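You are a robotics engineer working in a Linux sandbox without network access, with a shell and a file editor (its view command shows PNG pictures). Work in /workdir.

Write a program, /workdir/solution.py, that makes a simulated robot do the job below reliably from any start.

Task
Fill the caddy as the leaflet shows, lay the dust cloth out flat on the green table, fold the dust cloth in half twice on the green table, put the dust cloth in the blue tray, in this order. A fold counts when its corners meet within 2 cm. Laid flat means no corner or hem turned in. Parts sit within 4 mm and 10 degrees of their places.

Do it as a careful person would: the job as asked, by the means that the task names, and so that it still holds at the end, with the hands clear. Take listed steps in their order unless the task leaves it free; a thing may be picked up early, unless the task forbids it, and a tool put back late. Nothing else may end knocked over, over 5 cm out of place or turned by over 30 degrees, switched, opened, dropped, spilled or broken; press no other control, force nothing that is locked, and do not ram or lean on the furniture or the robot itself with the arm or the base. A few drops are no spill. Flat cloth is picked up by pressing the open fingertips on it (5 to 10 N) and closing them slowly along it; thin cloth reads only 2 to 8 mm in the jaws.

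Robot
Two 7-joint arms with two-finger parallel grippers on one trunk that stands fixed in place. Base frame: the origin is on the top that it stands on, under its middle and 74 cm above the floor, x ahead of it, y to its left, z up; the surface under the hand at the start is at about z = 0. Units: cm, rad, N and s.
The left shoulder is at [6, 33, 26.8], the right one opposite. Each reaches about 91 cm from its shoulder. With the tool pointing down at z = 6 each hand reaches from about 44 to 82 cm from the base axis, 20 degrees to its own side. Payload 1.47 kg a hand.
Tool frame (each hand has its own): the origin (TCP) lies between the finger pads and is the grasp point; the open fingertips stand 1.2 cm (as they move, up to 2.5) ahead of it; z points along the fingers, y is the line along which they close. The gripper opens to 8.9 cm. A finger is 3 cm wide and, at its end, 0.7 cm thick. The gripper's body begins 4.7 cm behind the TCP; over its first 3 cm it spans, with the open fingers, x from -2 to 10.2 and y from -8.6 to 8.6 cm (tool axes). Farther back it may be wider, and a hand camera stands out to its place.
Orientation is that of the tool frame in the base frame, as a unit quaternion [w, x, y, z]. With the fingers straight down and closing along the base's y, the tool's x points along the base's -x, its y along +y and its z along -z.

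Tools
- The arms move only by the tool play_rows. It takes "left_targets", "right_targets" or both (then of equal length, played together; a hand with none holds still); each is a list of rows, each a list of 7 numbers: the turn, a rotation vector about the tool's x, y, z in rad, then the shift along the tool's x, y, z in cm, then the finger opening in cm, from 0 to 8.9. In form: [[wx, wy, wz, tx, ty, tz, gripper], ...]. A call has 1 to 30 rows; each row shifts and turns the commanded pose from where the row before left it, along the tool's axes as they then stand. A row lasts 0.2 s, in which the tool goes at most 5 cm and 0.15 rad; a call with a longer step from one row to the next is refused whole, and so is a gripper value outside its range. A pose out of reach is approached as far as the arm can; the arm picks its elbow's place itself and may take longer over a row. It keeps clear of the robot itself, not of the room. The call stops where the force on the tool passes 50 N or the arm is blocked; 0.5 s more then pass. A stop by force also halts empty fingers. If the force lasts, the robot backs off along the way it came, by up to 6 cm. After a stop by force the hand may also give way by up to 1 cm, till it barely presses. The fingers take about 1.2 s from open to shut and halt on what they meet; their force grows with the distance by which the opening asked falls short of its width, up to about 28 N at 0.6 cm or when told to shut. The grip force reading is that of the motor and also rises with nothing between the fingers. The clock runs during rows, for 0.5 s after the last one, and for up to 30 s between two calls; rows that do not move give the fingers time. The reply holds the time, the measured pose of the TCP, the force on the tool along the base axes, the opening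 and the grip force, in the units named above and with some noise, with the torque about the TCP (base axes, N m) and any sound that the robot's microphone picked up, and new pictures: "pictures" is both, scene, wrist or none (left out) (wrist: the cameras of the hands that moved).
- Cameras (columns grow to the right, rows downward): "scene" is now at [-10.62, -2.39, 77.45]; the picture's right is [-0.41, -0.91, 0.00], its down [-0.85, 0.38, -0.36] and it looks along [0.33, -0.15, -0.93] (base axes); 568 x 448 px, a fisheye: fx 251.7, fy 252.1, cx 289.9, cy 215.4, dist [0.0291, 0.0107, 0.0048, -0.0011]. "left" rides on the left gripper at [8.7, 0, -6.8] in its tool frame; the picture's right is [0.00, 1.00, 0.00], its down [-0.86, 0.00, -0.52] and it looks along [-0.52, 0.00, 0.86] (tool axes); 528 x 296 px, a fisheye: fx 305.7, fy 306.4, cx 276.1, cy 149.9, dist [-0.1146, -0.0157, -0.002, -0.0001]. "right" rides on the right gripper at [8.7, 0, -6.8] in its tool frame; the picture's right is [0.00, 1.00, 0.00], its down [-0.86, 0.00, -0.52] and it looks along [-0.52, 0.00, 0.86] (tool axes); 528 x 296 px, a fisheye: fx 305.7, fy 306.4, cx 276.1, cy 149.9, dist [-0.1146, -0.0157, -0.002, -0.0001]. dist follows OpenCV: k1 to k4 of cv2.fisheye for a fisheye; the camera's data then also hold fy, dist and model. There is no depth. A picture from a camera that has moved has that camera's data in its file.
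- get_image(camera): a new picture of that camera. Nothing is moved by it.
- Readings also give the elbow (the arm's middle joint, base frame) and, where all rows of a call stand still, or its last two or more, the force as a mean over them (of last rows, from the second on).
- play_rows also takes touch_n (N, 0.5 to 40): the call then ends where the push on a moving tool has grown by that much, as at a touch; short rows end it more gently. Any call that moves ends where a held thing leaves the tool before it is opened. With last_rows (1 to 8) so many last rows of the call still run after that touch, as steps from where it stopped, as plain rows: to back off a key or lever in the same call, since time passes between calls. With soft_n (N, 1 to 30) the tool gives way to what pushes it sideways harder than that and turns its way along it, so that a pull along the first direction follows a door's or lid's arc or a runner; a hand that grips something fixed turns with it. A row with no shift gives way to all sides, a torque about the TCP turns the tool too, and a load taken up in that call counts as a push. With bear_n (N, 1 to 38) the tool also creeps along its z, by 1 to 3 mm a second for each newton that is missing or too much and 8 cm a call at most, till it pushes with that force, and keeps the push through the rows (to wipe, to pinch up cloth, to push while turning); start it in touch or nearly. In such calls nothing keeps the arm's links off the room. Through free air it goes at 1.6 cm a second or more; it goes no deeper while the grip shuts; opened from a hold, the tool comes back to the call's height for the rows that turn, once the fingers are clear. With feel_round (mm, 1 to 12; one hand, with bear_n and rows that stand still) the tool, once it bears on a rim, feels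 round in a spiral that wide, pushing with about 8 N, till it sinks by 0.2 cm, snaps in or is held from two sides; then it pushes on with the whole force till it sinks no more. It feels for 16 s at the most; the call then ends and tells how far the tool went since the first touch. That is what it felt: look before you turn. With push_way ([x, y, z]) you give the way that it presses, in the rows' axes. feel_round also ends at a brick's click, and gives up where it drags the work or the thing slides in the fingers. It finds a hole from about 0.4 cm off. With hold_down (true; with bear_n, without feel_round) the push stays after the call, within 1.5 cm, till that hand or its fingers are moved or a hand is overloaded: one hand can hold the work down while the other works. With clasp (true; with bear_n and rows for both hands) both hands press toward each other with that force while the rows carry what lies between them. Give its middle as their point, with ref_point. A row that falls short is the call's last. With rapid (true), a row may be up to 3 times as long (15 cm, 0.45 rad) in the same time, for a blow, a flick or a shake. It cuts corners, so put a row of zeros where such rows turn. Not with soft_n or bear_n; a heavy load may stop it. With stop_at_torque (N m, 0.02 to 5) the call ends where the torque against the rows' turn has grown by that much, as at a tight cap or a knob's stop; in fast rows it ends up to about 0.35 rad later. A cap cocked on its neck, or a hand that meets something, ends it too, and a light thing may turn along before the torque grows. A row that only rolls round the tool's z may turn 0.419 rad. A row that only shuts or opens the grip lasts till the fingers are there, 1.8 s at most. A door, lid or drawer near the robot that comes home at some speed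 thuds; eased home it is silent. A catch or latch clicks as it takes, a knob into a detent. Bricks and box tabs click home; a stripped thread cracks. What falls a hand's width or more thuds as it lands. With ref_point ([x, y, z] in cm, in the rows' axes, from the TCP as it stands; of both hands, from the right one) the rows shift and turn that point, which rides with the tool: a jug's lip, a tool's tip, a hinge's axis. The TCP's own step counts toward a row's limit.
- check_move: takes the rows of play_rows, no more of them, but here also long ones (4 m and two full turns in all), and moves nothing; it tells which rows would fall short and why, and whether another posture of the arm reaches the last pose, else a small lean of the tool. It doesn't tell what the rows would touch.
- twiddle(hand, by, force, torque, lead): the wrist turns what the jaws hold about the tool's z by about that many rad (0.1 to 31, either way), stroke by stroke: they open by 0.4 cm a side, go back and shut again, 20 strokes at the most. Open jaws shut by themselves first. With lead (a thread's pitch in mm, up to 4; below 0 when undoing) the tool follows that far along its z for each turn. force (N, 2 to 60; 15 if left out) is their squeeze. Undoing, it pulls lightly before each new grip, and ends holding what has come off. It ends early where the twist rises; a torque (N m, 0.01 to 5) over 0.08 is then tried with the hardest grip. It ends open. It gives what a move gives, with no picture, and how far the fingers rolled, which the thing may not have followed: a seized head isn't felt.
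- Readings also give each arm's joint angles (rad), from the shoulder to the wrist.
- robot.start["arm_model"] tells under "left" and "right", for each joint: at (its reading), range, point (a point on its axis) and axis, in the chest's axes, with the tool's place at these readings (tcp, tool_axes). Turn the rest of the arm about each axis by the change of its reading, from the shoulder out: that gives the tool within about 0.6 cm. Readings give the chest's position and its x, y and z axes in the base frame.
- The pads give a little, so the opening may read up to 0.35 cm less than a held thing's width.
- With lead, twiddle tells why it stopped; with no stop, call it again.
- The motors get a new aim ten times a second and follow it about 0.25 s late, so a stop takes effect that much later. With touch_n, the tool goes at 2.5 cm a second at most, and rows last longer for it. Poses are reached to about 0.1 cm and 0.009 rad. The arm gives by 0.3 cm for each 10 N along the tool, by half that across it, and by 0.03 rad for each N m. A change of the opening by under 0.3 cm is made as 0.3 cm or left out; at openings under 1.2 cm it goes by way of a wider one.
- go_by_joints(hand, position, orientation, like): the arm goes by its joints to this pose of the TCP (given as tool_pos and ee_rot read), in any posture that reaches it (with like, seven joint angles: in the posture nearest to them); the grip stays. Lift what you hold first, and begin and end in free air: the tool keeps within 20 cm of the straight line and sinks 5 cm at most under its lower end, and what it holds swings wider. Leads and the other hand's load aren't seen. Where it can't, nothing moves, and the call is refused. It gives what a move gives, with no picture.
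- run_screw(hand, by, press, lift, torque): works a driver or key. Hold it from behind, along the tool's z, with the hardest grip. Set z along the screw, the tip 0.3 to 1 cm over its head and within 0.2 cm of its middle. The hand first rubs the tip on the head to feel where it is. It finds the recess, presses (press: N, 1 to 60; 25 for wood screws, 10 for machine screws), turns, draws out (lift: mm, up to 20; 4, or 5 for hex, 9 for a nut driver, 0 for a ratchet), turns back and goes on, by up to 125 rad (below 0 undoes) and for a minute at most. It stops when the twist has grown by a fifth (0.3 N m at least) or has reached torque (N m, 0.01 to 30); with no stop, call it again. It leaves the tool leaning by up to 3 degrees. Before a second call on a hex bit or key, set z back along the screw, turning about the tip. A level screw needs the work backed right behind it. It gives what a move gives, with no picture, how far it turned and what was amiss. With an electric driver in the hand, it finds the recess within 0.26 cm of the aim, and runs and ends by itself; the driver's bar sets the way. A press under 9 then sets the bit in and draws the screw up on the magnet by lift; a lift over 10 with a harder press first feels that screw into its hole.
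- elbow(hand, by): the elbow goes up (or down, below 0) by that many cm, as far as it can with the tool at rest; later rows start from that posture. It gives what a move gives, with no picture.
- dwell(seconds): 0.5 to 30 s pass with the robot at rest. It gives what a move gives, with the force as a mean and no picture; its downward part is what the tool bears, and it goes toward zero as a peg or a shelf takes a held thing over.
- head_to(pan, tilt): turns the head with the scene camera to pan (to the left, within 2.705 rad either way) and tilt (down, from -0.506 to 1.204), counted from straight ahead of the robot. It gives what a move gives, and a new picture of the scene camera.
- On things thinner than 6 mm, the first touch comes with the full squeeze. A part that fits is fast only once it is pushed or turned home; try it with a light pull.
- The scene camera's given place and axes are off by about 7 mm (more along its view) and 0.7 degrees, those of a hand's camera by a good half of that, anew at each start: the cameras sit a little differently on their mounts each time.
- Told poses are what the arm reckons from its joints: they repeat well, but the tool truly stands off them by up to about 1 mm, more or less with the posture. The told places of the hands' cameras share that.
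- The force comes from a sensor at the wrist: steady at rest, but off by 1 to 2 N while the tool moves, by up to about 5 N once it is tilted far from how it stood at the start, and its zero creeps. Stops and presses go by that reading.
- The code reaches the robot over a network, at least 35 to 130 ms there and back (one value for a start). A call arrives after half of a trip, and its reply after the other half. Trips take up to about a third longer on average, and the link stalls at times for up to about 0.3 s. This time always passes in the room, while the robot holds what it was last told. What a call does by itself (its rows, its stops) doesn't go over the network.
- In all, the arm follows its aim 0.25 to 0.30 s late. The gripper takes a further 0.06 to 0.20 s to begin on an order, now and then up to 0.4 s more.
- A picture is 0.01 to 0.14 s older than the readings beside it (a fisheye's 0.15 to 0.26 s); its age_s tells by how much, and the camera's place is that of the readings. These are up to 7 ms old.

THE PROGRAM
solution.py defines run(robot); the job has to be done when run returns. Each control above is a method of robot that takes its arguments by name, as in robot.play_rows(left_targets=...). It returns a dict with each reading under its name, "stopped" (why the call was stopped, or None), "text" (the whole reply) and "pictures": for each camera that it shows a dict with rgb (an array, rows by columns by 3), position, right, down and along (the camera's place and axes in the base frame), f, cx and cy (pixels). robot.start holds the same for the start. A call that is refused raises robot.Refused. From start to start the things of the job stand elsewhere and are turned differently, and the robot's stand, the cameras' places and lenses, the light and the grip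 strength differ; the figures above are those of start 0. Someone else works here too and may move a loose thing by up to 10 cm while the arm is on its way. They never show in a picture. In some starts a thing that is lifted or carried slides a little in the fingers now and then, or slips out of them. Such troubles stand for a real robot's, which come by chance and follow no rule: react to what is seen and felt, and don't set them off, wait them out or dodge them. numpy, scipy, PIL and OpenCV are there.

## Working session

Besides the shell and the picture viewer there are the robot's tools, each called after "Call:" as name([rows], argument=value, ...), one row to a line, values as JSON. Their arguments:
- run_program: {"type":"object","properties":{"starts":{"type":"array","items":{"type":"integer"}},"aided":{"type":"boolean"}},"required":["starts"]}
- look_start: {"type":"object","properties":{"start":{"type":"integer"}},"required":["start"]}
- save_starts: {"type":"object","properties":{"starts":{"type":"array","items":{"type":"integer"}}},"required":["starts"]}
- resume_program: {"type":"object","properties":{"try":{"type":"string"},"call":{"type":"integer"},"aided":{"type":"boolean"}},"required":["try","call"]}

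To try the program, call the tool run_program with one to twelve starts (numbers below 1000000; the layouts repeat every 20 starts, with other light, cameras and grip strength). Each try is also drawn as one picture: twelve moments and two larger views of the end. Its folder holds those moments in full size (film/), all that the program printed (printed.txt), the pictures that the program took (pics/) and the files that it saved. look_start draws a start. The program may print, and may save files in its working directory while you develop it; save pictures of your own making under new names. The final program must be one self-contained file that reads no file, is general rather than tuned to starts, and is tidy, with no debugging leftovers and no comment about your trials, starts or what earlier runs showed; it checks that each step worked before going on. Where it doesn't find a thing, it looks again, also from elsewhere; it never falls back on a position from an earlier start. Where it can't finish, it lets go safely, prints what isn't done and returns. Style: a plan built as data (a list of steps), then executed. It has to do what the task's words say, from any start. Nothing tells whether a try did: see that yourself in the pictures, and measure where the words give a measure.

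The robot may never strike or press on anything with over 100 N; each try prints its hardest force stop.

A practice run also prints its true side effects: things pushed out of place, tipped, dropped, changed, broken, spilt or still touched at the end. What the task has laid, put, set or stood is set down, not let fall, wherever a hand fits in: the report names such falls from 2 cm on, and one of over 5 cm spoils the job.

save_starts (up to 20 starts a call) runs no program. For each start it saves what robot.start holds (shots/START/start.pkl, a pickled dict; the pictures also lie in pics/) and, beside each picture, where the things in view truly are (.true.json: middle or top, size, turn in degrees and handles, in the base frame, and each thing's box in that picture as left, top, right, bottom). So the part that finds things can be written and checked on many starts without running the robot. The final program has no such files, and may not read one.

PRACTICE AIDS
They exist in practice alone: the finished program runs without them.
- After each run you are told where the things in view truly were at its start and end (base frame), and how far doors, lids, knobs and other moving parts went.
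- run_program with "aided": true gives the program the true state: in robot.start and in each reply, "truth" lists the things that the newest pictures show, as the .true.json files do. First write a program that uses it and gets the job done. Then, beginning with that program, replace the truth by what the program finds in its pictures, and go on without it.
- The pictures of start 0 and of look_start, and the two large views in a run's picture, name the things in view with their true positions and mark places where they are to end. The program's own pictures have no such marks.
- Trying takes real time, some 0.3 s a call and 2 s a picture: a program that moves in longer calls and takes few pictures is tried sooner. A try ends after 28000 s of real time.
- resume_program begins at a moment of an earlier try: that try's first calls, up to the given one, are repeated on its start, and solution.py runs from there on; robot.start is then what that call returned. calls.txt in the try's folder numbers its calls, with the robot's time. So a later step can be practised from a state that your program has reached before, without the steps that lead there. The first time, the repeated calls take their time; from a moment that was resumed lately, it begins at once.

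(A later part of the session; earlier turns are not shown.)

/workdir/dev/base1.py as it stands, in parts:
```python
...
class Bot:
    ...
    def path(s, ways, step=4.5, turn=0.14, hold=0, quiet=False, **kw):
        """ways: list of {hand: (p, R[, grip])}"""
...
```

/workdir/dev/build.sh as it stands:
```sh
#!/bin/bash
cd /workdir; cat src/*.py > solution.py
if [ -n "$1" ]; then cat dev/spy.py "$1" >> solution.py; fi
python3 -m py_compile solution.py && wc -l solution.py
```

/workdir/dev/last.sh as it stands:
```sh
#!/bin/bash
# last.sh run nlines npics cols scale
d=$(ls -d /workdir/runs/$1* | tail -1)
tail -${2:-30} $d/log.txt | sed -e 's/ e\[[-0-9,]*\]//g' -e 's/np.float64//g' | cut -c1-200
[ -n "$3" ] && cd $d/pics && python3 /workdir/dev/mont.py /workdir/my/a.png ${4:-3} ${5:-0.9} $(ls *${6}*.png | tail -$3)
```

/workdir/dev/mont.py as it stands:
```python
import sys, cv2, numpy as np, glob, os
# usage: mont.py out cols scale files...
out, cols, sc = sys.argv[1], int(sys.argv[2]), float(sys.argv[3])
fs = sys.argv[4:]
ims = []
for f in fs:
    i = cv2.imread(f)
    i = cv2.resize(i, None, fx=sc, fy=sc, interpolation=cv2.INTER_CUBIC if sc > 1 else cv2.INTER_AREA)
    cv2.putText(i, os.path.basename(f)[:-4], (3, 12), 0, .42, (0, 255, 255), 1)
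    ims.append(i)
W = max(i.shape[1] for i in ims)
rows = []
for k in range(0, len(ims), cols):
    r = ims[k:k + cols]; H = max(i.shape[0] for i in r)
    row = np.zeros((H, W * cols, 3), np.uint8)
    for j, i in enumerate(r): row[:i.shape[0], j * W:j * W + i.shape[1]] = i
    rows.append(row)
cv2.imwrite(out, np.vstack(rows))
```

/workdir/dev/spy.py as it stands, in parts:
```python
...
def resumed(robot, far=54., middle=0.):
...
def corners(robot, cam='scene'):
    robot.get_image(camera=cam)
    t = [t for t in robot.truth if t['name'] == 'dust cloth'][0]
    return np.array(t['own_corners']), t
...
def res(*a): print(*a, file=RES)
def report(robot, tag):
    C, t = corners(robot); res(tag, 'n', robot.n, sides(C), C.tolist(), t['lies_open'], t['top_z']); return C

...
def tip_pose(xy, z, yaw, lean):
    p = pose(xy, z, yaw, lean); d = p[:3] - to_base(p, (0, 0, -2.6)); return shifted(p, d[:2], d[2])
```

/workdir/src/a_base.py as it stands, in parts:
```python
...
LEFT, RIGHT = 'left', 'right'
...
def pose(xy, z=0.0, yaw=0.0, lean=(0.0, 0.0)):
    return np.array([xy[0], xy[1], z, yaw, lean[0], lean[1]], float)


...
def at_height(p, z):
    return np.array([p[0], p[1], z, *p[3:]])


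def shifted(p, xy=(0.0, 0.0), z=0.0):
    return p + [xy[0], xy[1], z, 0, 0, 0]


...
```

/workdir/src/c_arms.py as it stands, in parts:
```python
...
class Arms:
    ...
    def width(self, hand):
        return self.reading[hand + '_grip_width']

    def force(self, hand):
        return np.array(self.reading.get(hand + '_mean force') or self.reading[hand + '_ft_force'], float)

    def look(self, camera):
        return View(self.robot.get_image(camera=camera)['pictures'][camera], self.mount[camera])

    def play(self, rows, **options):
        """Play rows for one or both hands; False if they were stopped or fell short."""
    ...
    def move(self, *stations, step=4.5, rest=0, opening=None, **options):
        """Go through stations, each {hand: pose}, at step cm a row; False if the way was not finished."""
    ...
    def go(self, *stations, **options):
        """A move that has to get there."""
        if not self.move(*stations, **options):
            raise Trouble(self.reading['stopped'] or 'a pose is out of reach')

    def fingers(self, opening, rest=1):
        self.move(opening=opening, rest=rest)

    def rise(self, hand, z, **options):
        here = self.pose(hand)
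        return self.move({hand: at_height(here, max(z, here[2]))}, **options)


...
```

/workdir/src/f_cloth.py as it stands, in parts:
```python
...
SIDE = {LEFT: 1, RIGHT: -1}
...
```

```bash
cd /workdir && cat runs/030_start3/res.txt; ls runs/030_start3/pics | head -50 | tr '\n' ' '; dev/last.sh 030 200 | head -36
```

```text
7 7 0 w [0.44, 0.24] [0.44, 0.24] z [np.float64(2.71), np.float64(2.73)] [30.8 31.4  0.5  0.5] [26.4 28.7  1.8  0.8] [21.3 23.7  1.9  0.7]
5.6 14 0 w [0.6, 0.28] [0.6, 0.24] z [np.float64(2.7), np.float64(2.77)] [28.6 27.5  0.8  0.5] [25.8 24.4  0.9  0.8] [22.  22.2  0.3  0.6]
7 14 0 w [0.8, 0.4] [0.8, 0.4] z [np.float64(2.71), np.float64(2.8)] [27.5 27.5  0.4  0.5] [22.5 22.9  0.4  0.7] [16.6 17.1  0.3  0.6]
5.6 14 1.1 w [0.68, 0.84] [0.64, 0.24] z [np.float64(2.69), np.float64(2.78)] [27.8 26.7  0.5  0.9] [25.3 24.1  1.   0.9] [21.7 23.2  0.4  2.1]
8.8 10 0 w [0.4, 0.76] [0.32, 0.56] z [np.float64(2.74), np.float64(2.74)] [26.4 27.1  0.8  2. ] [21.6 20.9  1.4  1.5] [16.6 13.2  2.8  2.6]
5.6 20 0.5 w [0.36, 1.4] [0.36, 1.32] z [np.float64(2.67), np.float64(2.83)] [21.7 15.6  6.   1.2] [18.5 13.6  4.2  1.4] [15.2 12.2  2.3  1.2]
5.6 5 0 w [0.8, 1.32] [0.24, 1.28] z [np.float64(2.85), np.float64(2.96)] [20.5 17.2  2.3  1.4] [17.5 13.9  2.5  1.8] [12.3  7.1  3.4  1.9]
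4.6 14 0 w [0.28, 0.4] [0.28, 0.24] z [np.float64(2.63), np.float64(2.78)] [26.9 11.8 12.5  2.6] [24.3 10.4 12.1  1.9] [20.8 10.8 11.1  2.7]
189_scene.json 189_scene.png 190_scene.json 190_scene.png 194_right.json 194_right.png 196_right.json 196_right.png 197_left.json 197_left.png 202_scene.json 202_scene.png 207_scene.json 207_scene.png 211_right.json 211_right.png 213_right.json 213_right.png 214_left.json 214_left.png 219_scene.json 219_scene.png 224_scene.json 224_scene.png 228_right.json 228_right.png 230_right.json 230_right.png 231_left.json 231_left.png 235_scene.json 235_scene.png 240_scene.json 240_scene.png 244_right.json 244_right.png 246_right.json 246_right.png 247_left.json 247_left.png 252_scene.json 252_scene.png 257_scene.json 257_scene.png 261_right.json 261_right.png 263_right.json 263_right.png 264_left.json 264_left.png 1 corners PIC scene
2  t326 l[36.4,4.8,5.9,270.2,-0.1,0.4] F[-0.7,-0.4,0.2] w6.96 r[36.3,-13.6,6.0,90.0,-0.6,-0.5] F[0.2,-0.1,0.0] w6.96 
3  t327 l[36.3,4.6,3.2,269.7,-0.1,-0.1] F[-0.6,-0.5,0.1] w6.96 r[36.3,-13.6,3.3,90.0,0.3,-0.0] F[0.3,0.0,0.0] w6.96 
4 squeeze2 t333 l[36.6,4.5,2.7,269.8,0.5,-0.6] F[-0.4,-0.7,6.1] w0.44 r[36.5,-13.4,2.7,90.0,0.6,0.2] F[-0.5,-0.2,6.1] w0.24 
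5 corners PIC right
6  t335 l[36.4,4.6,9.4,269.7,0.2,-0.4] F[-0.9,-0.3,-0.0] w0.44 r[36.3,-13.5,9.4,90.0,0.2,0.1] F[0.0,-0.4,-0.0] w0.24 
7 corners PIC right
8 look PIC left
9  t336 l[36.7,4.4,3.1,269.8,0.4,-0.6] F[0.4,-1.3,1.9] w0.44 r[36.6,-13.4,3.0,90.2,1.0,0.5] F[0.0,0.5,0.5] w0.24 
10 fingers t338 l[36.6,4.5,3.0,269.8,0.4,-0.6] F[-0.6,-0.8,0.8] w4.04 r[36.6,-13.4,3.0,90.0,1.0,0.5] F[-0.1,0.0,0.5] w3.96 
11  t339 l[36.6,4.5,12.7,269.8,0.5,-0.6] F[-0.8,-0.4,0.2] w4.04 r[36.6,-13.4,12.7,90.0,0.6,-0.0] F[0.3,-0.3,0.0] w3.96 
12 corners PIC scene
13  t342 l[46.8,-5.7,8.0,230.2,-0.1,0.3] F[0.0,-0.5,-0.3] w4.04 r[28.3,-5.7,8.0,110.1,-0.3,0.0] F[0.4,0.0,-0.2] w3.96 
14  t344 l[46.8,-5.7,3.2,230.2,-0.2,-0.2] F[-0.4,-0.4,0.2] w4.04 r[28.4,-5.7,3.2,110.0,-0.3,0.0] F[0.5,-0.4,0.3] w3.96 
15  t346 l[50.7,-5.7,2.7,229.7,0.3,-0.1] F[-1.5,-0.7,2.5] w4.04 r[24.4,-5.6,2.7,110.1,0.3,0.1] F[1.2,0.1,2.6] w3.96 
16  t347 l[50.6,-5.7,13.9,229.6,0.5,-0.2] F[-0.2,-0.5,0.2] w4.04 r[24.3,-5.6,13.9,110.1,0.4,0.2] F[0.2,-0.3,0.6] w3.96 
17 corners PIC scene
18  t353 l[37.6,5.4,6.0,269.9,-0.2,0.3] F[-0.5,-0.3,0.2] w5.64 r[37.6,-12.8,6.1,90.0,-0.3,-0.2] F[-0.2,-0.2,0.4] w5.56 
19  t354 l[37.7,5.4,3.2,270.3,-0.1,-0.2] F[-0.6,-0.5,0.1] w5.64 r[37.7,-12.8,3.2,90.1,0.2,-0.2] F[0.2,0.0,0.4] w5.56 
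20 squeeze2 t364 l[37.9,5.2,2.7,270.4,0.4,-0.4] F[-1.3,0.2,13.8] w0.6 r[37.8,-12.6,2.8,90.0,0.6,-0.0] F[-1.0,-1.2,13.9] w0.28 
21 corners PIC right
22  t366 l[37.7,5.4,9.0,270.3,0.2,0.0] F[-0.6,-0.4,0.3] w0.6 r[37.6,-12.8,9.2,90.0,0.2,-0.1] F[0.2,-0.4,0.1] w0.24 
23 corners PIC right
24 look PIC left
25  t367 l[37.9,5.1,3.2,270.3,0.2,-0.7] F[-1.3,-0.6,4.9] w0.6 r[37.8,-12.6,3.1,90.2,0.7,-0.1] F[0.1,0.0,1.1] w0.24 
26 fingers t370 l[38.0,5.1,3.2,270.3,0.1,-0.6] F[-0.5,-0.6,0.7] w4.0 r[37.8,-12.6,3.0,90.0,0.7,-0.2] F[0.5,-0.2,0.7] w3.96 
27  t371 l[37.7,5.3,12.5,270.3,0.6,-0.6] F[-0.5,-0.7,0.0] w4.0 r[37.8,-12.7,12.8,89.8,0.5,0.5] F[0.5,-0.1,0.2] w3.96 
28 corners PIC scene
29  t374 l[42.9,-5.2,7.9,230.2,0.0,0.5] F[-0.8,-0.5,-0.1] w4.0 r[27.0,-5.2,7.8,110.1,0.0,-0.2] F[0.4,0.1,-0.1] w3.96 
30  t376 l[42.8,-5.3,3.3,230.1,0.1,-0.2] F[-0.6,-0.6,0.0] w4.0 r[26.9,-5.4,3.2,110.0,0.1,-0.1] F[-0.1,0.0,0.5] w3.96 
31  t378 l[47.9,-5.4,2.7,229.5,-0.0,-0.3] F[-1.7,-0.8,4.2] w4.04 r[21.9,-5.1,2.6,110.0,0.5,0.1] F[1.9,0.2,4.5] w4.0 
32  t380 l[47.9,-5.3,13.9,229.5,-0.0,-0.3] F[-0.6,-0.7,-0.3] w4.0 r[21.8,-5.2,13.8,110.0,0.1,-0.1] F[0.1,-0.4,-0.1] w3.96 
33 corners PIC scene
34  t385 l[35.3,5.8,6.0,270.5,-0.1,0.2] F[-0.2,-0.2,0.1] w7.0 r[35.4,-12.3,6.0,90.0,-0.2,-0.0] F[0.0,-0.2,0.1] w6.96 
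35  t386 l[35.4,5.9,3.2,270.0,-0.0,0.2] F[-0.5,-0.3,-0.2] w7.0 r[35.3,-12.4,3.3,90.0,-0.1,0.1] F[0.5,0.2,0.3] w6.96 
36 squeeze2 t392 l[35.6,5.6,2.7,269.8,0.2,-0.8] F[-1.1,-0.2,13.7] w0.8 r[35.7,-12.1,2.8,90.0,0.3,-0.0] F[-0.0,-0.1,13.7] w0.4 
```

```bash
cd /workdir/runs/030_start3/pics && python3 - <<'EOF'
import cv2, numpy as np, glob
fs=sorted(glob.glob('*_right.png')+glob.glob('*_left.png'))[:15]
ims=[cv2.resize(cv2.imread(f)[100:296,170:390],None,fx=1.6,fy=1.6,interpolation=cv2.INTER_CUBIC) for f in fs]
rows=[np.vstack(ims[i:i+3]) for i in range(0,12,3)]
cv2.imwrite('/workdir/my/a.png',np.hstack(rows))
EOF
grep -n "50\|stop\|force" ../log.txt | grep -i "force\|pass" | cut -c1-250 | head
```

```text
109:109  t523 l[46.3,-3.6,8.1,230.1,-0.3,-0.1] F[0.0,-0.6,-0.8] w4.04 e[28,31,47] r[35.3,-4.6,8.2,110.0,-0.3,-0.2] F[-0.8,0.0,0.3] w4.0 e[11,-29,56]  the force on the tool passed its limit at
```

View /workdir/my/a.png

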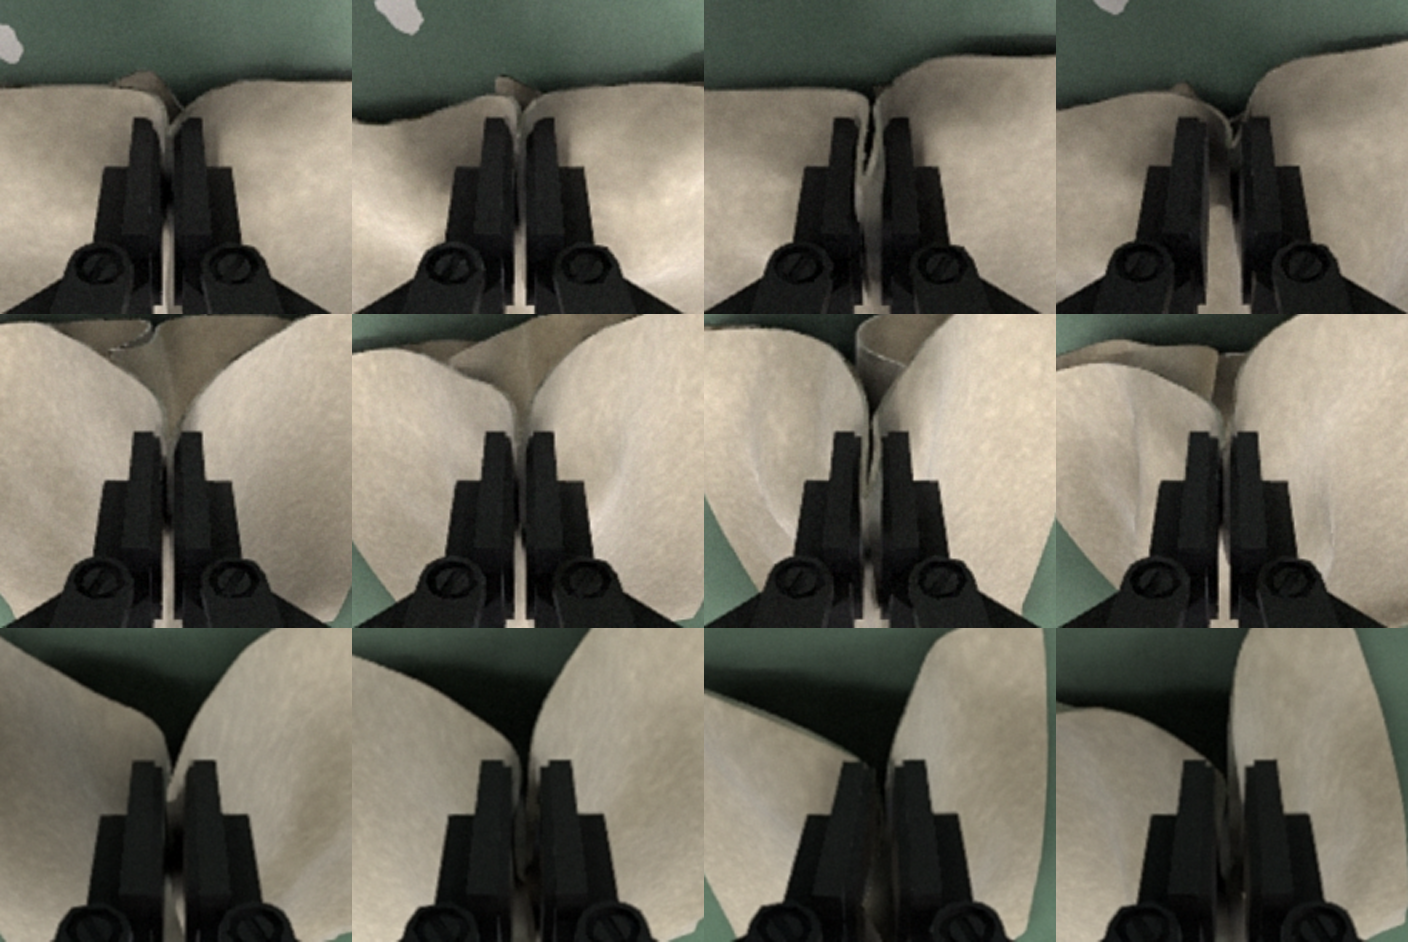

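```bash
cd /workdir
cat > dev/tail_g.py <<'EOF'
def run(robot):
    robot, arms, tray, c = resumed(robot)
    arms.go({LEFT: pose((45, 20), 16, 180), RIGHT: pose((28, -12), 16, 180)})
    for k, (opening, press, x) in enumerate(((8.8, 7, 36.3), (5.6, 7, 46), (7, 3, 28))):
        C, t = corners(robot)
        st = pose((x, C[:, 1].mean() + 2.3), 3.2, 90)
        arms.go({RIGHT: at_height(st, 10)}, {RIGHT: at_height(st, 5)}, opening={RIGHT: opening}); arms.go({RIGHT: at_height(st, 3.2 if opening < 8 else 2.2)}, step=1)
        arms.play({RIGHT: [[0] * 6 + [opening]] * 3}, bear_n=press)
        for o in np.linspace(opening, 0, 7)[1:]:
            arms.opening[RIGHT] = o
            arms.play({RIGHT: [[0] * 6 + [float(o)]] * 2}, bear_n=press)
            D, _ = corners(robot, RIGHT); res(opening, round(o, 1), arms.width(RIGHT), arms.pose(RIGHT)[2], arms.force(RIGHT), (D - C)[:, 0])
        arms.fingers({RIGHT: 3}); arms.rise(RIGHT, 10)
EOF
dev/build.sh dev/tail_g.py
```

```text
1146 solution.py
```

Call:
resume_program(try="028_start3", call=147, aided=true)

```text
start 3: the program ran to its end; ended at 382 s after 55 calls; force stops 0; side effects: none; picture: runs/031_start3/film.png
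truly, at the start (base frame, cm): touch-up caddy middle [24.1, -62.4, 2.7], turned 83.0 degrees; green paint sample middle [42.5, -78.0, 3.0], turned 52.0 degrees; blue paint sample middle [43.0, -42.0, 3.0], turned -106.0 degrees; yellow paint sample middle [36.9, -57.7, 3.0], turned -135.0 degrees; small tape roll middle [47.8, -59.2, 1.2], turned -169.0 degrees; round sash brush middle [46.0, -53.0, 6.9], turned 90.0 degrees; dust cloth middle [29.3, -24.2, 2.4], its own corners [[40.2, -14.4, 0.5], [27.5, -13.0, 0.1], [23.5, -18.0, 0.1], [27.0, -32.5, 0.5]], 22% lying open; green table top [24.0, -20.0, 0.0], turned 90.0 degrees; blue tray top [23.3, 9.7, 0.4], turned 94.0 degrees; leaflet middle [5.2, -69.0, 13.3], turned 90.0 degrees; blue tray middle [23.3, 9.7, 1.8], turned 94.0 degrees
truly, at the end (base frame, cm): touch-up caddy middle [24.1, -62.4, 2.7], turned 83.0 degrees; green paint sample middle [42.5, -78.0, 3.0], turned 52.0 degrees; blue paint sample middle [43.0, -42.0, 3.0], turned -106.0 degrees; yellow paint sample middle [36.9, -57.7, 3.0], turned -135.0 degrees; small tape roll middle [47.8, -59.2, 1.2], turned -169.0 degrees; round sash brush middle [46.0, -53.0, 6.9], turned 90.0 degrees; dust cloth middle [36.8, -6.5, 0.4], its own corners [[24.0, -17.3, 0.3], [48.7, -18.4, 0.8], [49.1, -18.5, 0.1], [24.0, -17.3, 0.1]], 46% lying open; green table top [24.0, -20.0, 0.0], turned 90.0 degrees; blue tray top [32.7, 42.0, 0.4], turned 90.0 degrees; blue tray middle [32.7, 42.0, 1.8], turned 90.0 degrees
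```

```bash
cd /workdir/runs/031_start3/pics && cat ../res.txt && python3 - <<'EOF'
import cv2, numpy as np, glob
fs=sorted(glob.glob('*_right.png'))
fs=[f for f in fs if int(f[:3])>185][-18:]
ims=[cv2.resize(cv2.imread(f)[125:235,180:380],None,fx=2.5,fy=2.5,interpolation=cv2.INTER_CUBIC) for f in fs]
rows=[np.vstack(ims[i+1:i+6]) for i in range(0,18,6)]
cv2.imwrite('/workdir/my/a.png',np.hstack(rows))
EOF
```

```text
8.8 7.3 7.32 2.01 [0.14 1.09 8.91] [ 1.1 -0.5 -0.5  1.1]
8.8 5.9 5.92 2.37 [-0.11  0.11  7.43] [ 1.9 -1.6 -1.6  1.9]
8.8 4.4 4.44 2.61 [-0.15 -0.34  7.94] [ 2.7 -2.1 -2.2  2.8]
8.8 2.9 2.8 2.74 [0.04 0.54 7.43] [ 3.6 -3.1 -3.1  3.7]
8.8 1.5 1.4 2.76 [-1.02  0.3   7.18] [ 4.5 -4.  -3.7  4.6]
8.8 0.0 0.44 2.72 [-1.19 -0.05  7.  ] [ 4.9 -5.5 -4.8  5.1]
5.6 4.7 4.64 2.59 [-0.59 -0.37  7.68] [-0.1  0.2  0.   0. ]
5.6 3.7 3.68 2.69 [-0.96 -0.08  7.83] [-0.1  0.   0.2 -0.1]
5.6 2.8 2.76 2.73 [ 0.05 -0.13  7.65] [-0.2 -0.4 -0.1 -0.2]
5.6 1.9 1.84 2.79 [0.36 0.4  6.99] [-0.4 -0.9 -0.6 -0.3]
5.6 0.9 1.0 2.77 [ 0.65 -0.14  7.04] [-0.6 -0.9 -0.9 -0.5]
5.6 0.0 0.4 2.75 [ 1.15 -0.3   7.71] [-0.6 -1.1 -1.1 -0.5]
7 5.8 5.76 2.62 [ 0.36 -0.02  0.16] [0. 0. 0. 0.]
7 4.7 4.68 2.61 [ 0.38 -0.07  3.4 ] [0.5 0.  0.  0.4]
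7 3.5 3.24 2.78 [-0.6   0.36  4.33] [1.1 0.  0.1 1. ]
7 2.3 2.24 2.83 [0.29 0.58 2.65] [1.6 0.1 0.1 1.5]
7 1.2 1.04 2.84 [-0.05  0.15  2.37] [2.1 0.1 0.2 2.1]
7 0.0 0.72 2.81 [-0.43 -0.03  2.93] [2.3 0.1 0.2 2.3]
```

View /workdir/my/a.png

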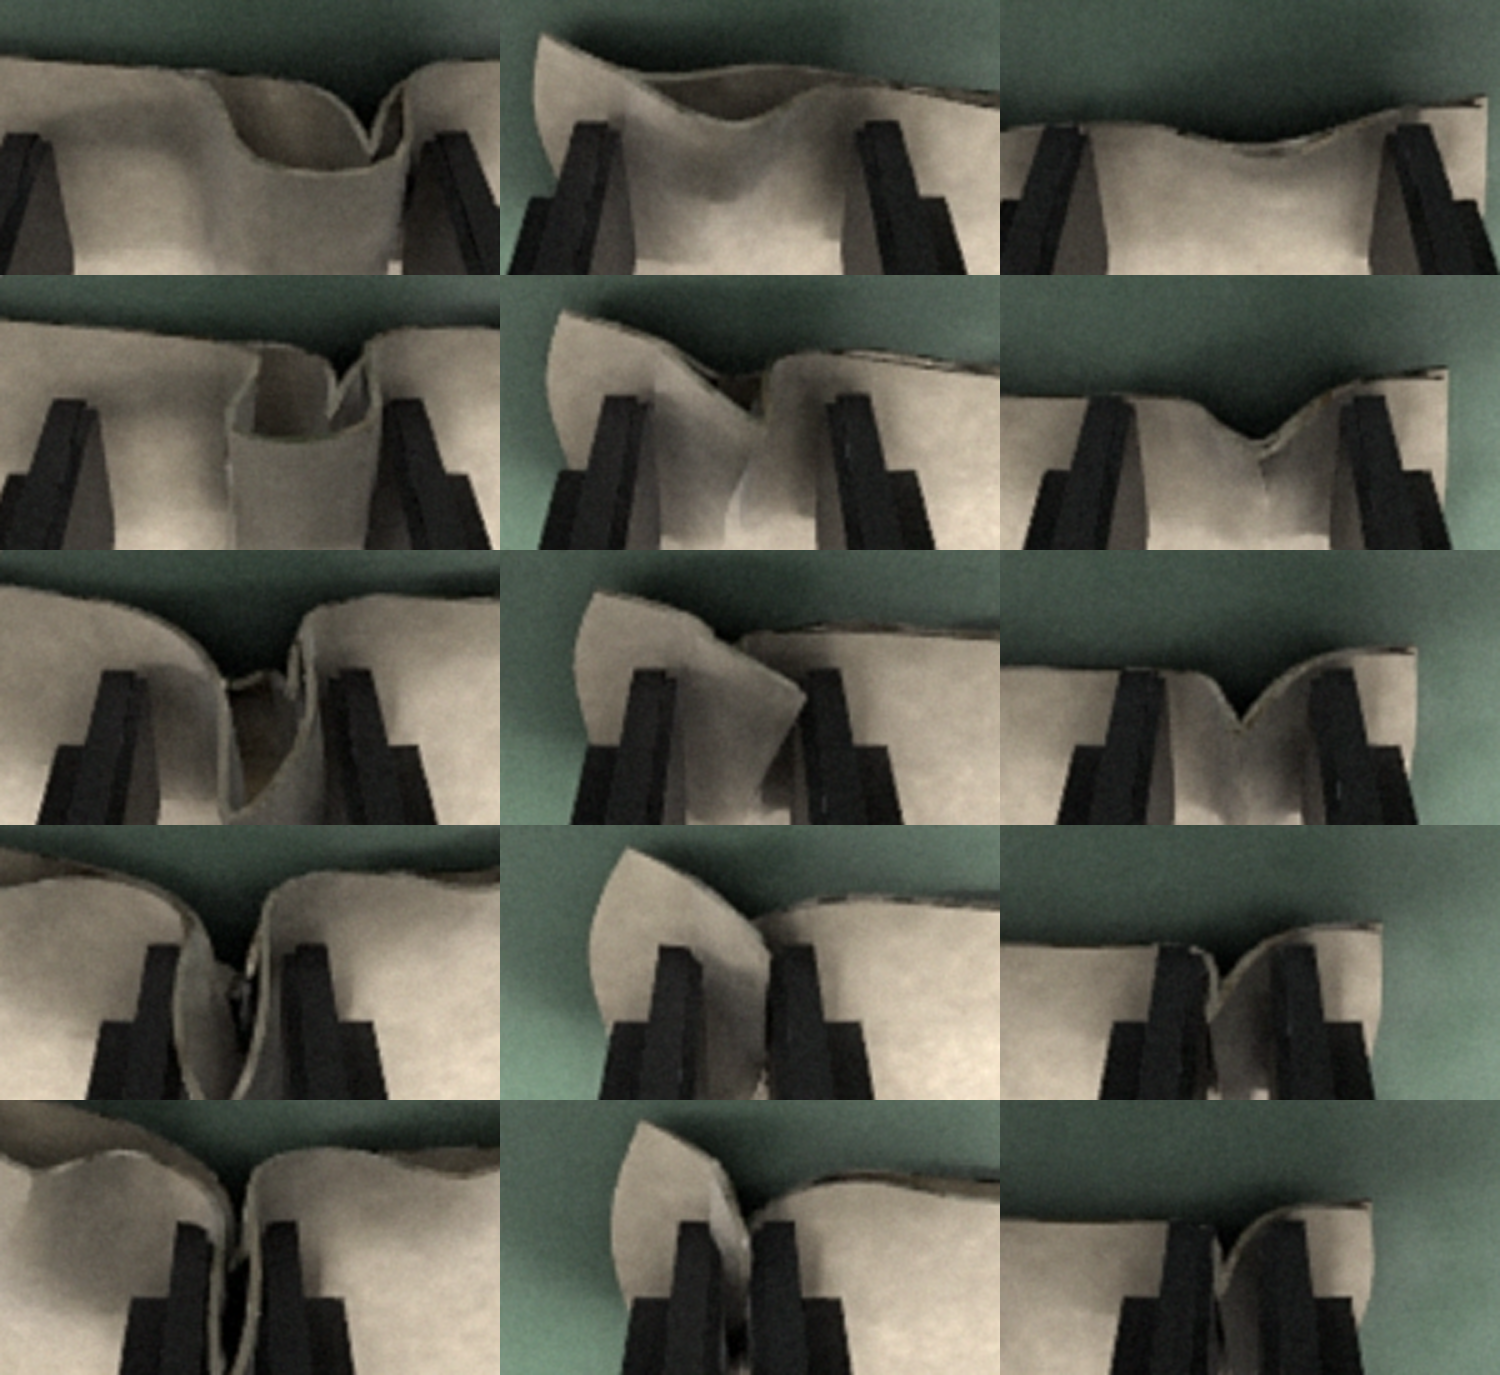

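```bash
cd /workdir && cat >> dev/spy.py <<'EOF'
def variant(options):
    import os
    f = '/workdir/my/counter'; k = int(open(f).read()) if os.path.exists(f) else 0
    open(f, 'w').write(str(k + 1)); res('variant', options[k % len(options)]); return options[k % len(options)]
def squeeze2(arms, hands, opening, press, n=7, end=0.0, still=3):
    rows = {h: [[0] * 6 + [opening]] * still + [[0] * 6 + [end + (opening - end) * (1 - (i + 1) / n)] for i in range(n)] for h in hands}
    for h in hands: arms.opening[h] = end
    arms.play(rows, bear_n=press)
    return [arms.width(h) for h in hands]
EOF
cat > dev/tail_g.py <<'EOF'
def run(robot):
    robot, arms, tray, c = resumed(robot)
    opening, press, seq = variant([(5.6, 3, 0), (7, 3, 0), (5.6, 3, 1), (5.6, 7, 1)])
    arms.go({LEFT: pose((45, 20), 16, 180), RIGHT: pose((28, -12), 16, 180)})
    for x in (36.3, 46.0, 27.3):
        C, t = corners(robot)
        hem = np.array([x, C[:, 1].mean()])
        st = {LEFT: pose(hem + (0, 22.2 - 2.1), 2.9, 270), RIGHT: pose(hem + (0, 2.0), 2.9, 90)}
        arms.go({h: at_height(p, 10) for h, p in st.items()}, {h: at_height(p, 5) for h, p in st.items()}, opening={h: opening for h in SIDE}); arms.go(st, step=1)
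        w = squeeze2(arms, SIDE, opening, press) if not seq else squeeze2(arms, [LEFT], opening, press) + squeeze2(arms, [RIGHT], opening, press)
        D, _ = corners(robot, RIGHT); low = {h: arms.pose(h) for h in SIDE}
        arms.move({h: shifted(p, z=2.5) for h, p in low.items()}, step=1.5, rest=3)
        w1 = [arms.width(h) for h in SIDE]
        E, _ = corners(robot, RIGHT)
        res(x, 'w', w, w1, 'z', [float(round(low[h][2], 2)) for h in SIDE], (D - C)[:, 0], (E - C)[:, 0])
        arms.move({h: at_height(p, 2.9) for h, p in low.items()}, step=1.5)
        for h in SIDE: arms.opening[h] = 7.5
        arms.play({h: [[0] * 6 + [float(o)] for o in np.linspace(1.5, 7.5, 6)] for h in SIDE}, bear_n=4)
        arms.move({h: shifted(p, z=7) for h, p in low.items()})
EOF
dev/build.sh dev/tail_g.py; rm -f my/counter
```

```text
1161 solution.py
```

Call:
resume_program(try="028_start3", call=147, aided=true)

```text
start 3: the program ran to its end; ended at 401 s after 31 calls; force stops 0; side effects: none; picture: runs/032_start3/film.png
truly, at the start (base frame, cm): touch-up caddy middle [24.1, -62.4, 2.7], turned 83.0 degrees; green paint sample middle [42.5, -78.0, 3.0], turned 52.0 degrees; blue paint sample middle [43.0, -42.0, 3.0], turned -106.0 degrees; yellow paint sample middle [36.9, -57.7, 3.0], turned -135.0 degrees; small tape roll middle [47.8, -59.2, 1.2], turned -169.0 degrees; round sash brush middle [46.0, -53.0, 6.9], turned 90.0 degrees; dust cloth middle [29.3, -24.2, 2.4], its own corners [[40.2, -14.4, 0.5], [27.5, -13.0, 0.1], [23.5, -18.0, 0.1], [27.0, -32.5, 0.5]], 22% lying open; green table top [24.0, -20.0, 0.0], turned 90.0 degrees; blue tray top [23.3, 9.7, 0.4], turned 94.0 degrees; leaflet middle [5.2, -69.0, 13.3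], turned 90.0 degrees; blue tray middle [23.3, 9.7, 1.8], turned 94.0 degrees
truly, at the end (base frame, cm): touch-up caddy middle [24.1, -62.4, 2.7], turned 83.0 degrees; green paint sample middle [42.5, -78.0, 3.0], turned 52.0 degrees; blue paint sample middle [43.0, -42.0, 3.0], turned -106.0 degrees; yellow paint sample middle [36.9, -57.7, 3.0], turned -135.0 degrees; small tape roll middle [47.8, -59.2, 1.2], turned -169.0 degrees; round sash brush middle [46.0, -53.0, 6.9], turned 90.0 degrees; dust cloth middle [36.0, -6.1, 0.3], its own corners [[22.5, -16.3, 0.3], [48.9, -18.1, 0.3], [50.4, -17.5, 0.1], [20.7, -15.8, 0.1]], 49% lying open; green table top [24.0, -20.0, 0.0], turned 90.0 degrees; blue tray middle [32.7, 42.0, 1.8], turned 90.0 degrees
```

Call:
resume_program(try="028_start3", call=147, aided=true)

```text
start 3: the program ran to its end; ended at 380 s after 31 calls; force stops 0; side effects: none; picture: runs/033_start3/film.png
truly, at the start (base frame, cm): touch-up caddy middle [24.1, -62.4, 2.7], turned 83.0 degrees; green paint sample middle [42.5, -78.0, 3.0], turned 52.0 degrees; blue paint sample middle [43.0, -42.0, 3.0], turned -106.0 degrees; yellow paint sample middle [36.9, -57.7, 3.0], turned -135.0 degrees; small tape roll middle [47.8, -59.2, 1.2], turned -169.0 degrees; round sash brush middle [46.0, -53.0, 6.9], turned 90.0 degrees; dust cloth middle [29.3, -24.2, 2.4], its own corners [[40.2, -14.4, 0.5], [27.5, -13.0, 0.1], [23.5, -18.0, 0.1], [27.0, -32.5, 0.5]], 22% lying open; green table top [24.0, -20.0, 0.0], turned 90.0 degrees; blue tray top [23.3, 9.7, 0.4], turned 94.0 degrees; leaflet middle [5.2, -69.0, 13.3], turned 90.0 degrees; blue tray middle [23.3, 9.7, 1.8], turned 94.0 degrees
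truly, at the end (base frame, cm): touch-up caddy middle [24.1, -62.4, 2.7], turned 83.0 degrees; green paint sample middle [42.5, -78.0, 3.0], turned 52.0 degrees; blue paint sample middle [43.0, -42.0, 3.0], turned -106.0 degrees; yellow paint sample middle [36.9, -57.7, 3.0], turned -135.0 degrees; small tape roll middle [47.8, -59.2, 1.2], turned -169.0 degrees; round sash brush middle [46.0, -53.0, 6.9], turned 90.0 degrees; dust cloth middle [36.4, -4.5, 0.3], its own corners [[24.2, -16.5, 0.2], [50.6, -14.3, 0.5], [50.2, -14.3, 0.1], [22.6, -15.7, 0.1]], 46% lying open; green table top [24.0, -20.0, 0.0], turned 90.0 degrees; blue tray middle [32.7, 42.0, 1.8], turned 90.0 degrees
```

Call:
resume_program(try="028_start3", call=147, aided=true)

```text
start 3: the program ran to its end; ended at 401 s after 34 calls; force stops 0; side effects: none; picture: runs/034_start3/film.png
truly, at the start (base frame, cm): touch-up caddy middle [24.1, -62.4, 2.7], turned 83.0 degrees; green paint sample middle [42.5, -78.0, 3.0], turned 52.0 degrees; blue paint sample middle [43.0, -42.0, 3.0], turned -106.0 degrees; yellow paint sample middle [36.9, -57.7, 3.0], turned -135.0 degrees; small tape roll middle [47.8, -59.2, 1.2], turned -169.0 degrees; round sash brush middle [46.0, -53.0, 6.9], turned 90.0 degrees; dust cloth middle [29.3, -24.2, 2.4], its own corners [[40.2, -14.4, 0.5], [27.5, -13.0, 0.1], [23.5, -18.0, 0.1], [27.0, -32.5, 0.5]], 22% lying open; green table top [24.0, -20.0, 0.0], turned 90.0 degrees; blue tray top [23.3, 9.7, 0.4], turned 94.0 degrees; leaflet middle [5.2, -69.0, 13.3], turned 90.0 degrees; blue tray middle [23.3, 9.7, 1.8], turned 94.0 degrees
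truly, at the end (base frame, cm): touch-up caddy middle [24.1, -62.4, 2.7], turned 83.0 degrees; green paint sample middle [42.5, -78.0, 3.0], turned 52.0 degrees; blue paint sample middle [43.0, -42.0, 3.0], turned -106.0 degrees; yellow paint sample middle [36.9, -57.7, 3.0], turned -135.0 degrees; small tape roll middle [47.8, -59.2, 1.2], turned -169.0 degrees; round sash brush middle [46.0, -53.0, 6.9], turned 90.0 degrees; dust cloth middle [36.8, -3.9, 0.4], its own corners [[21.9, -12.5, 0.5], [49.3, -15.6, 0.3], [51.2, -14.8, 0.1], [23.0, -14.8, 0.1]], 47% lying open; green table top [24.0, -20.0, 0.0], turned 90.0 degrees; blue tray middle [32.7, 42.0, 1.8], turned 90.0 degrees
```

Call:
resume_program(try="028_start3", call=147, aided=true)

```text
start 3: the program ran to its end; ended at 413 s after 34 calls; force stops 0; side effects: none; picture: runs/035_start3/film.png
truly, at the start (base frame, cm): touch-up caddy middle [24.1, -62.4, 2.7], turned 83.0 degrees; green paint sample middle [42.5, -78.0, 3.0], turned 52.0 degrees; blue paint sample middle [43.0, -42.0, 3.0], turned -106.0 degrees; yellow paint sample middle [36.9, -57.7, 3.0], turned -135.0 degrees; small tape roll middle [47.8, -59.2, 1.2], turned -169.0 degrees; round sash brush middle [46.0, -53.0, 6.9], turned 90.0 degrees; dust cloth middle [29.3, -24.2, 2.4], its own corners [[40.2, -14.4, 0.5], [27.5, -13.0, 0.1], [23.5, -18.0, 0.1], [27.0, -32.5, 0.5]], 22% lying open; green table top [24.0, -20.0, 0.0], turned 90.0 degrees; blue tray top [23.3, 9.7, 0.4], turned 94.0 degrees; leaflet middle [5.2, -69.0, 13.3], turned 90.0 degrees; blue tray middle [23.3, 9.7, 1.8], turned 94.0 degrees
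truly, at the end (base frame, cm): touch-up caddy middle [24.1, -62.4, 2.7], turned 83.0 degrees; green paint sample middle [42.5, -78.0, 3.0], turned 52.0 degrees; blue paint sample middle [43.0, -42.0, 3.0], turned -106.0 degrees; yellow paint sample middle [36.9, -57.7, 3.0], turned -135.0 degrees; small tape roll middle [47.8, -59.2, 1.2], turned -169.0 degrees; round sash brush middle [46.0, -53.0, 6.9], turned 90.0 degrees; dust cloth middle [36.4, -4.9, 0.3], its own corners [[22.7, -16.5, 0.6], [51.3, -14.4, 1.1], [51.1, -15.2, 0.1], [22.6, -16.2, 0.1]], 48% lying open; green table top [24.0, -20.0, 0.0], turned 90.0 degrees; blue tray middle [32.7, 42.0, 1.8], turned 90.0 degrees
```

```bash
cd /workdir/runs && cat 03[2-5]*/res.txt && python3 - <<'EOF'
import cv2, numpy as np, glob
cols=[]
for d in sorted(glob.glob('03[2-5]*')):
    fs=[f for f in sorted(glob.glob(d+'/pics/*_right.png'))][-6:]
    cols.append(np.vstack([cv2.resize(cv2.imread(f)[135:235,215:345],None,fx=2.2,fy=2.2,interpolation=cv2.INTER_CUBIC) for f in fs]))
cv2.imwrite('/workdir/my/a.png',np.hstack(cols))
EOF
```

```text
variant (5.6, 3, 0)
36.3 w [0.6, 0.36] [0.6, 0.36] z [2.72, 2.75] [ 2.  -2.1 -2.1  1.9] [ 2.4 -2.6 -2.6  2.4]
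46.0 w [0.24, 0.24] [0.24, 0.24] z [2.73, 2.73] [ 1.4 -1.2  0.7  0.9] [ 1.8 -1.9  1.8  1.2]
27.3 w [0.0, 0.56] [0.0, 0.56] z [2.74, 2.78] [ 2.4 -2.  -2.   1.8] [ 3.4 -2.5 -2.4  2.5]
variant (7, 3, 0)
36.3 w [0.52, 0.36] [0.44, 0.36] z [2.71, 2.78] [ 2.5 -2.1 -2.   2.1] [ 2.6 -2.5 -2.5  2.2]
46.0 w [0.48, 0.76] [0.48, 0.6] z [2.76, 3.21] [ 1.9 -1.2 -1.6  1.9] [ 2.5 -2.9 -3.4  2.4]
27.3 w [0.48, 0.28] [0.48, 0.28] z [2.71, 2.73] [2.3 0.2 0.9 0.6] [ 3.   0.2  1.  -0.4]
variant (5.6, 3, 1)
36.3 w [0.24, 0.24] [0.24, 0.24] z [2.87, 2.75] [ 2.2 -2.  -0.4  0.9] [ 2.3 -2.3 -0.7  0.8]
46.0 w [0.4, 0.24] [0.24, 0.24] z [2.89, 2.75] [ 0.9 -1.2  0.1  1. ] [ 1.  -2.2  1.   1.1]
27.3 w [0.24, 0.32] [0.24, 0.32] z [2.81, 2.76] [ 0.  -1.9 -1.7  1.8] [ 0.4 -2.2 -2.   3. ]
variant (5.6, 7, 1)
36.3 w [0.6, 0.76] [0.6, 0.76] z [2.7, 2.76] [ 2.1 -1.7 -1.7  2.2] [ 2.1 -2.3 -2.3  2.1]
46.0 w [0.68, 0.32] [0.4, 0.32] z [2.76, 2.76] [ 2.  -1.5 -1.4  1.9] [ 2.  -2.  -3.   1.9]
27.3 w [0.72, 1.48] [0.72, 1.4] z [2.75, 2.77] [ 1.5 -1.5 -0.9  1.7] [ 1.9 -2.1 -1.6  2.9]
```

View /workdir/my/a.png

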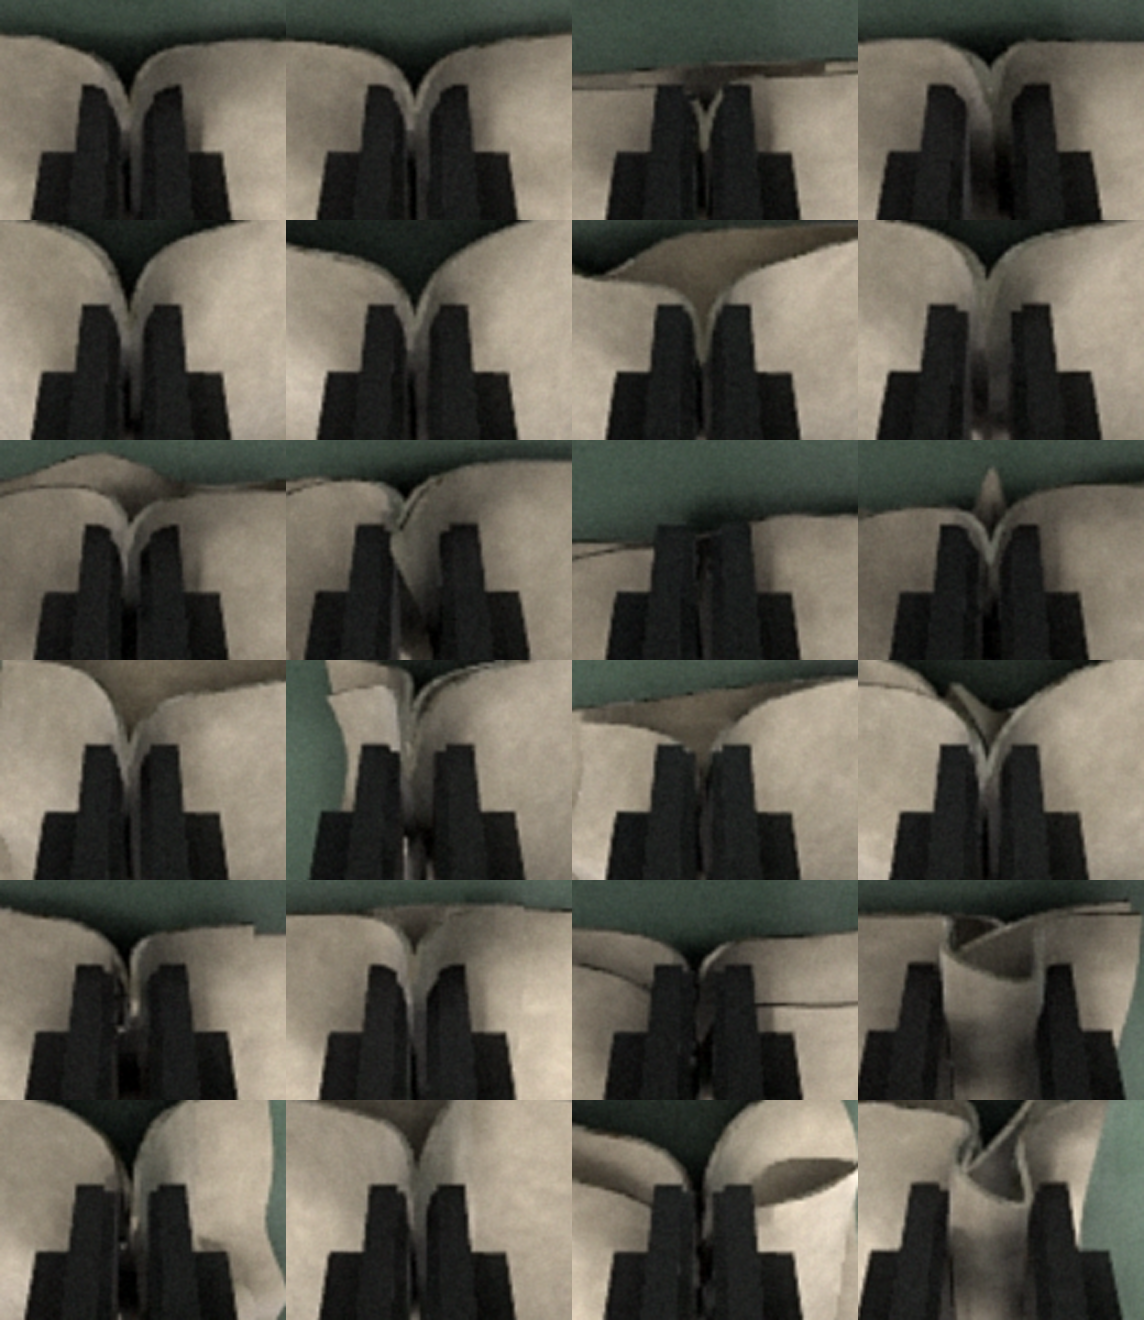

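```bash
cd /workdir
cat > dev/tail_g.py <<'EOF'
def run(robot):
    robot, arms, tray, c = resumed(robot)
    opening, press, inset = variant([(5.6, 7, 4.4), (5.6, 7, 2.2), (4, 4, 0.6)])
    C, t = corners(robot)
    arms.go({LEFT: pose((45, 20), 16, 180), RIGHT: pose((42, -14), 14, 90)}, rest=1); arms.look(RIGHT)
    hem = np.array([46.6 - inset, C[:, 1].mean()])
    st = {LEFT: pose(hem + (0, 22.2 - 2.3), 3.3, 270), RIGHT: pose(hem + (0, 2.2), 3.3, 90)}
    arms.go({h: at_height(p, 10) for h, p in st.items()}, {h: at_height(p, 6) for h, p in st.items()}, opening={h: opening for h in SIDE}); arms.look(RIGHT); arms.go(st, step=1)
    arms.play({h: [[0] * 6 + [opening]] * 3 for h in SIDE}, bear_n=press); arms.look(RIGHT)
    for o in np.linspace(opening, 0, 4)[1:]:
        arms.play({h: [[0] * 6 + [float(o + opening / 6)], [0] * 6 + [float(o)]] for h in SIDE}, bear_n=press)
        for h in SIDE: arms.opening[h] = o
        D, _ = corners(robot, RIGHT); res(round(o, 1), [arms.width(h) for h in SIDE], arms.pose(RIGHT)[2], (D - C)[:, 0])
    at = lambda x, z, pitch=0: {h: tip_pose((x, st[h][1]), z, st[h][3], (-pitch, 0)) for h in SIDE}
    arms.move(at(hem[0] - 1, 3), at(32, 15.5), at(24, 15.5, 0), step=2.5, rest=3); res([arms.width(h) for h in SIDE])
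    report(robot, 'hang'); arms.look(RIGHT)
    arms.move(at(32, 9, 10), at(40, 3.5, 10), at(44, 0.8, 0), step=2)
    report(robot, 'laid'); arms.look(RIGHT)
    for h in SIDE: arms.opening[h] = 5.6
    arms.play({h: [[0] * 6 + [float(o)] for o in np.linspace(1.5, 5.6, 5)] for h in SIDE}, bear_n=3)
    arms.move(at(44, 10)); arms.look(RIGHT)
    report(robot, 'opened')
EOF
dev/build.sh dev/tail_g.py; rm -f my/counter
```

```text
1164 solution.py
```

Call:
resume_program(try="028_start3", call=158, aided=true)

```text
start 3: the program ran to its end; ended at 380 s after 24 calls; force stops 0; side effects: none; picture: runs/036_start3/film.png
truly, at the start (base frame, cm): touch-up caddy middle [24.1, -62.4, 2.7], turned 83.0 degrees; green paint sample middle [42.5, -78.0, 3.0], turned 52.0 degrees; blue paint sample middle [43.0, -42.0, 3.0], turned -106.0 degrees; yellow paint sample middle [36.9, -57.7, 3.0], turned -135.0 degrees; small tape roll middle [47.8, -59.2, 1.2], turned -169.0 degrees; round sash brush middle [46.0, -53.0, 6.9], turned 90.0 degrees; dust cloth middle [29.3, -24.2, 2.4], its own corners [[40.2, -14.4, 0.5], [27.5, -13.0, 0.1], [23.5, -18.0, 0.1], [27.0, -32.5, 0.5]], 22% lying open; green table top [24.0, -20.0, 0.0], turned 90.0 degrees; blue tray top [23.3, 9.7, 0.4], turned 94.0 degrees; leaflet middle [5.2, -69.0, 13.3], turned 90.0 degrees; blue tray middle [23.3, 9.7, 1.8], turned 94.0 degrees
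truly, at the end (base frame, cm): touch-up caddy middle [24.1, -62.4, 2.7], turned 83.0 degrees; green paint sample middle [42.5, -78.0, 3.0], turned 52.0 degrees; blue paint sample middle [43.0, -42.0, 3.0], turned -106.0 degrees; yellow paint sample middle [36.9, -57.7, 3.0], turned -135.0 degrees; small tape roll middle [47.8, -59.2, 1.2], turned -169.0 degrees; round sash brush middle [46.0, -53.0, 6.9], turned 90.0 degrees; dust cloth middle [38.8, -4.8, 0.7], its own corners [[34.5, -16.4, 0.4], [34.6, -9.1, 0.1], [33.0, -15.5, 0.1], [32.6, -15.7, 0.1]], 24% lying open; green table top [24.0, -20.0, 0.0], turned 90.0 degrees; blue tray middle [32.7, 42.0, 1.8], turned 90.0 degrees
```

Call:
resume_program(try="028_start3", call=158, aided=true)

```text
start 3: the program ran to its end; ended at 380 s after 24 calls; force stops 0; side effects: none; picture: runs/037_start3/film.png
truly, at the start (base frame, cm): touch-up caddy middle [24.1, -62.4, 2.7], turned 83.0 degrees; green paint sample middle [42.5, -78.0, 3.0], turned 52.0 degrees; blue paint sample middle [43.0, -42.0, 3.0], turned -106.0 degrees; yellow paint sample middle [36.9, -57.7, 3.0], turned -135.0 degrees; small tape roll middle [47.8, -59.2, 1.2], turned -169.0 degrees; round sash brush middle [46.0, -53.0, 6.9], turned 90.0 degrees; dust cloth middle [29.3, -24.2, 2.4], its own corners [[40.2, -14.4, 0.5], [27.5, -13.0, 0.1], [23.5, -18.0, 0.1], [27.0, -32.5, 0.5]], 22% lying open; green table top [24.0, -20.0, 0.0], turned 90.0 degrees; blue tray top [23.3, 9.7, 0.4], turned 94.0 degrees; leaflet middle [5.2, -69.0, 13.3], turned 90.0 degrees; blue tray middle [23.3, 9.7, 1.8], turned 94.0 degrees
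truly, at the end (base frame, cm): touch-up caddy middle [24.1, -62.4, 2.7], turned 83.0 degrees; green paint sample middle [42.5, -78.0, 3.0], turned 52.0 degrees; blue paint sample middle [43.0, -42.0, 3.0], turned -106.0 degrees; yellow paint sample middle [36.9, -57.7, 3.0], turned -135.0 degrees; small tape roll middle [47.8, -59.2, 1.2], turned -169.0 degrees; round sash brush middle [46.0, -53.0, 6.9], turned 90.0 degrees; dust cloth middle [37.5, -5.2, 0.4], its own corners [[32.8, -16.4, 0.6], [29.7, -15.2, 0.1], [29.2, -15.5, 0.3], [30.7, -16.1, 0.2]], 27% lying open; green table top [24.0, -20.0, 0.0], turned 90.0 degrees; blue tray middle [32.7, 42.0, 1.8], turned 90.0 degrees
```

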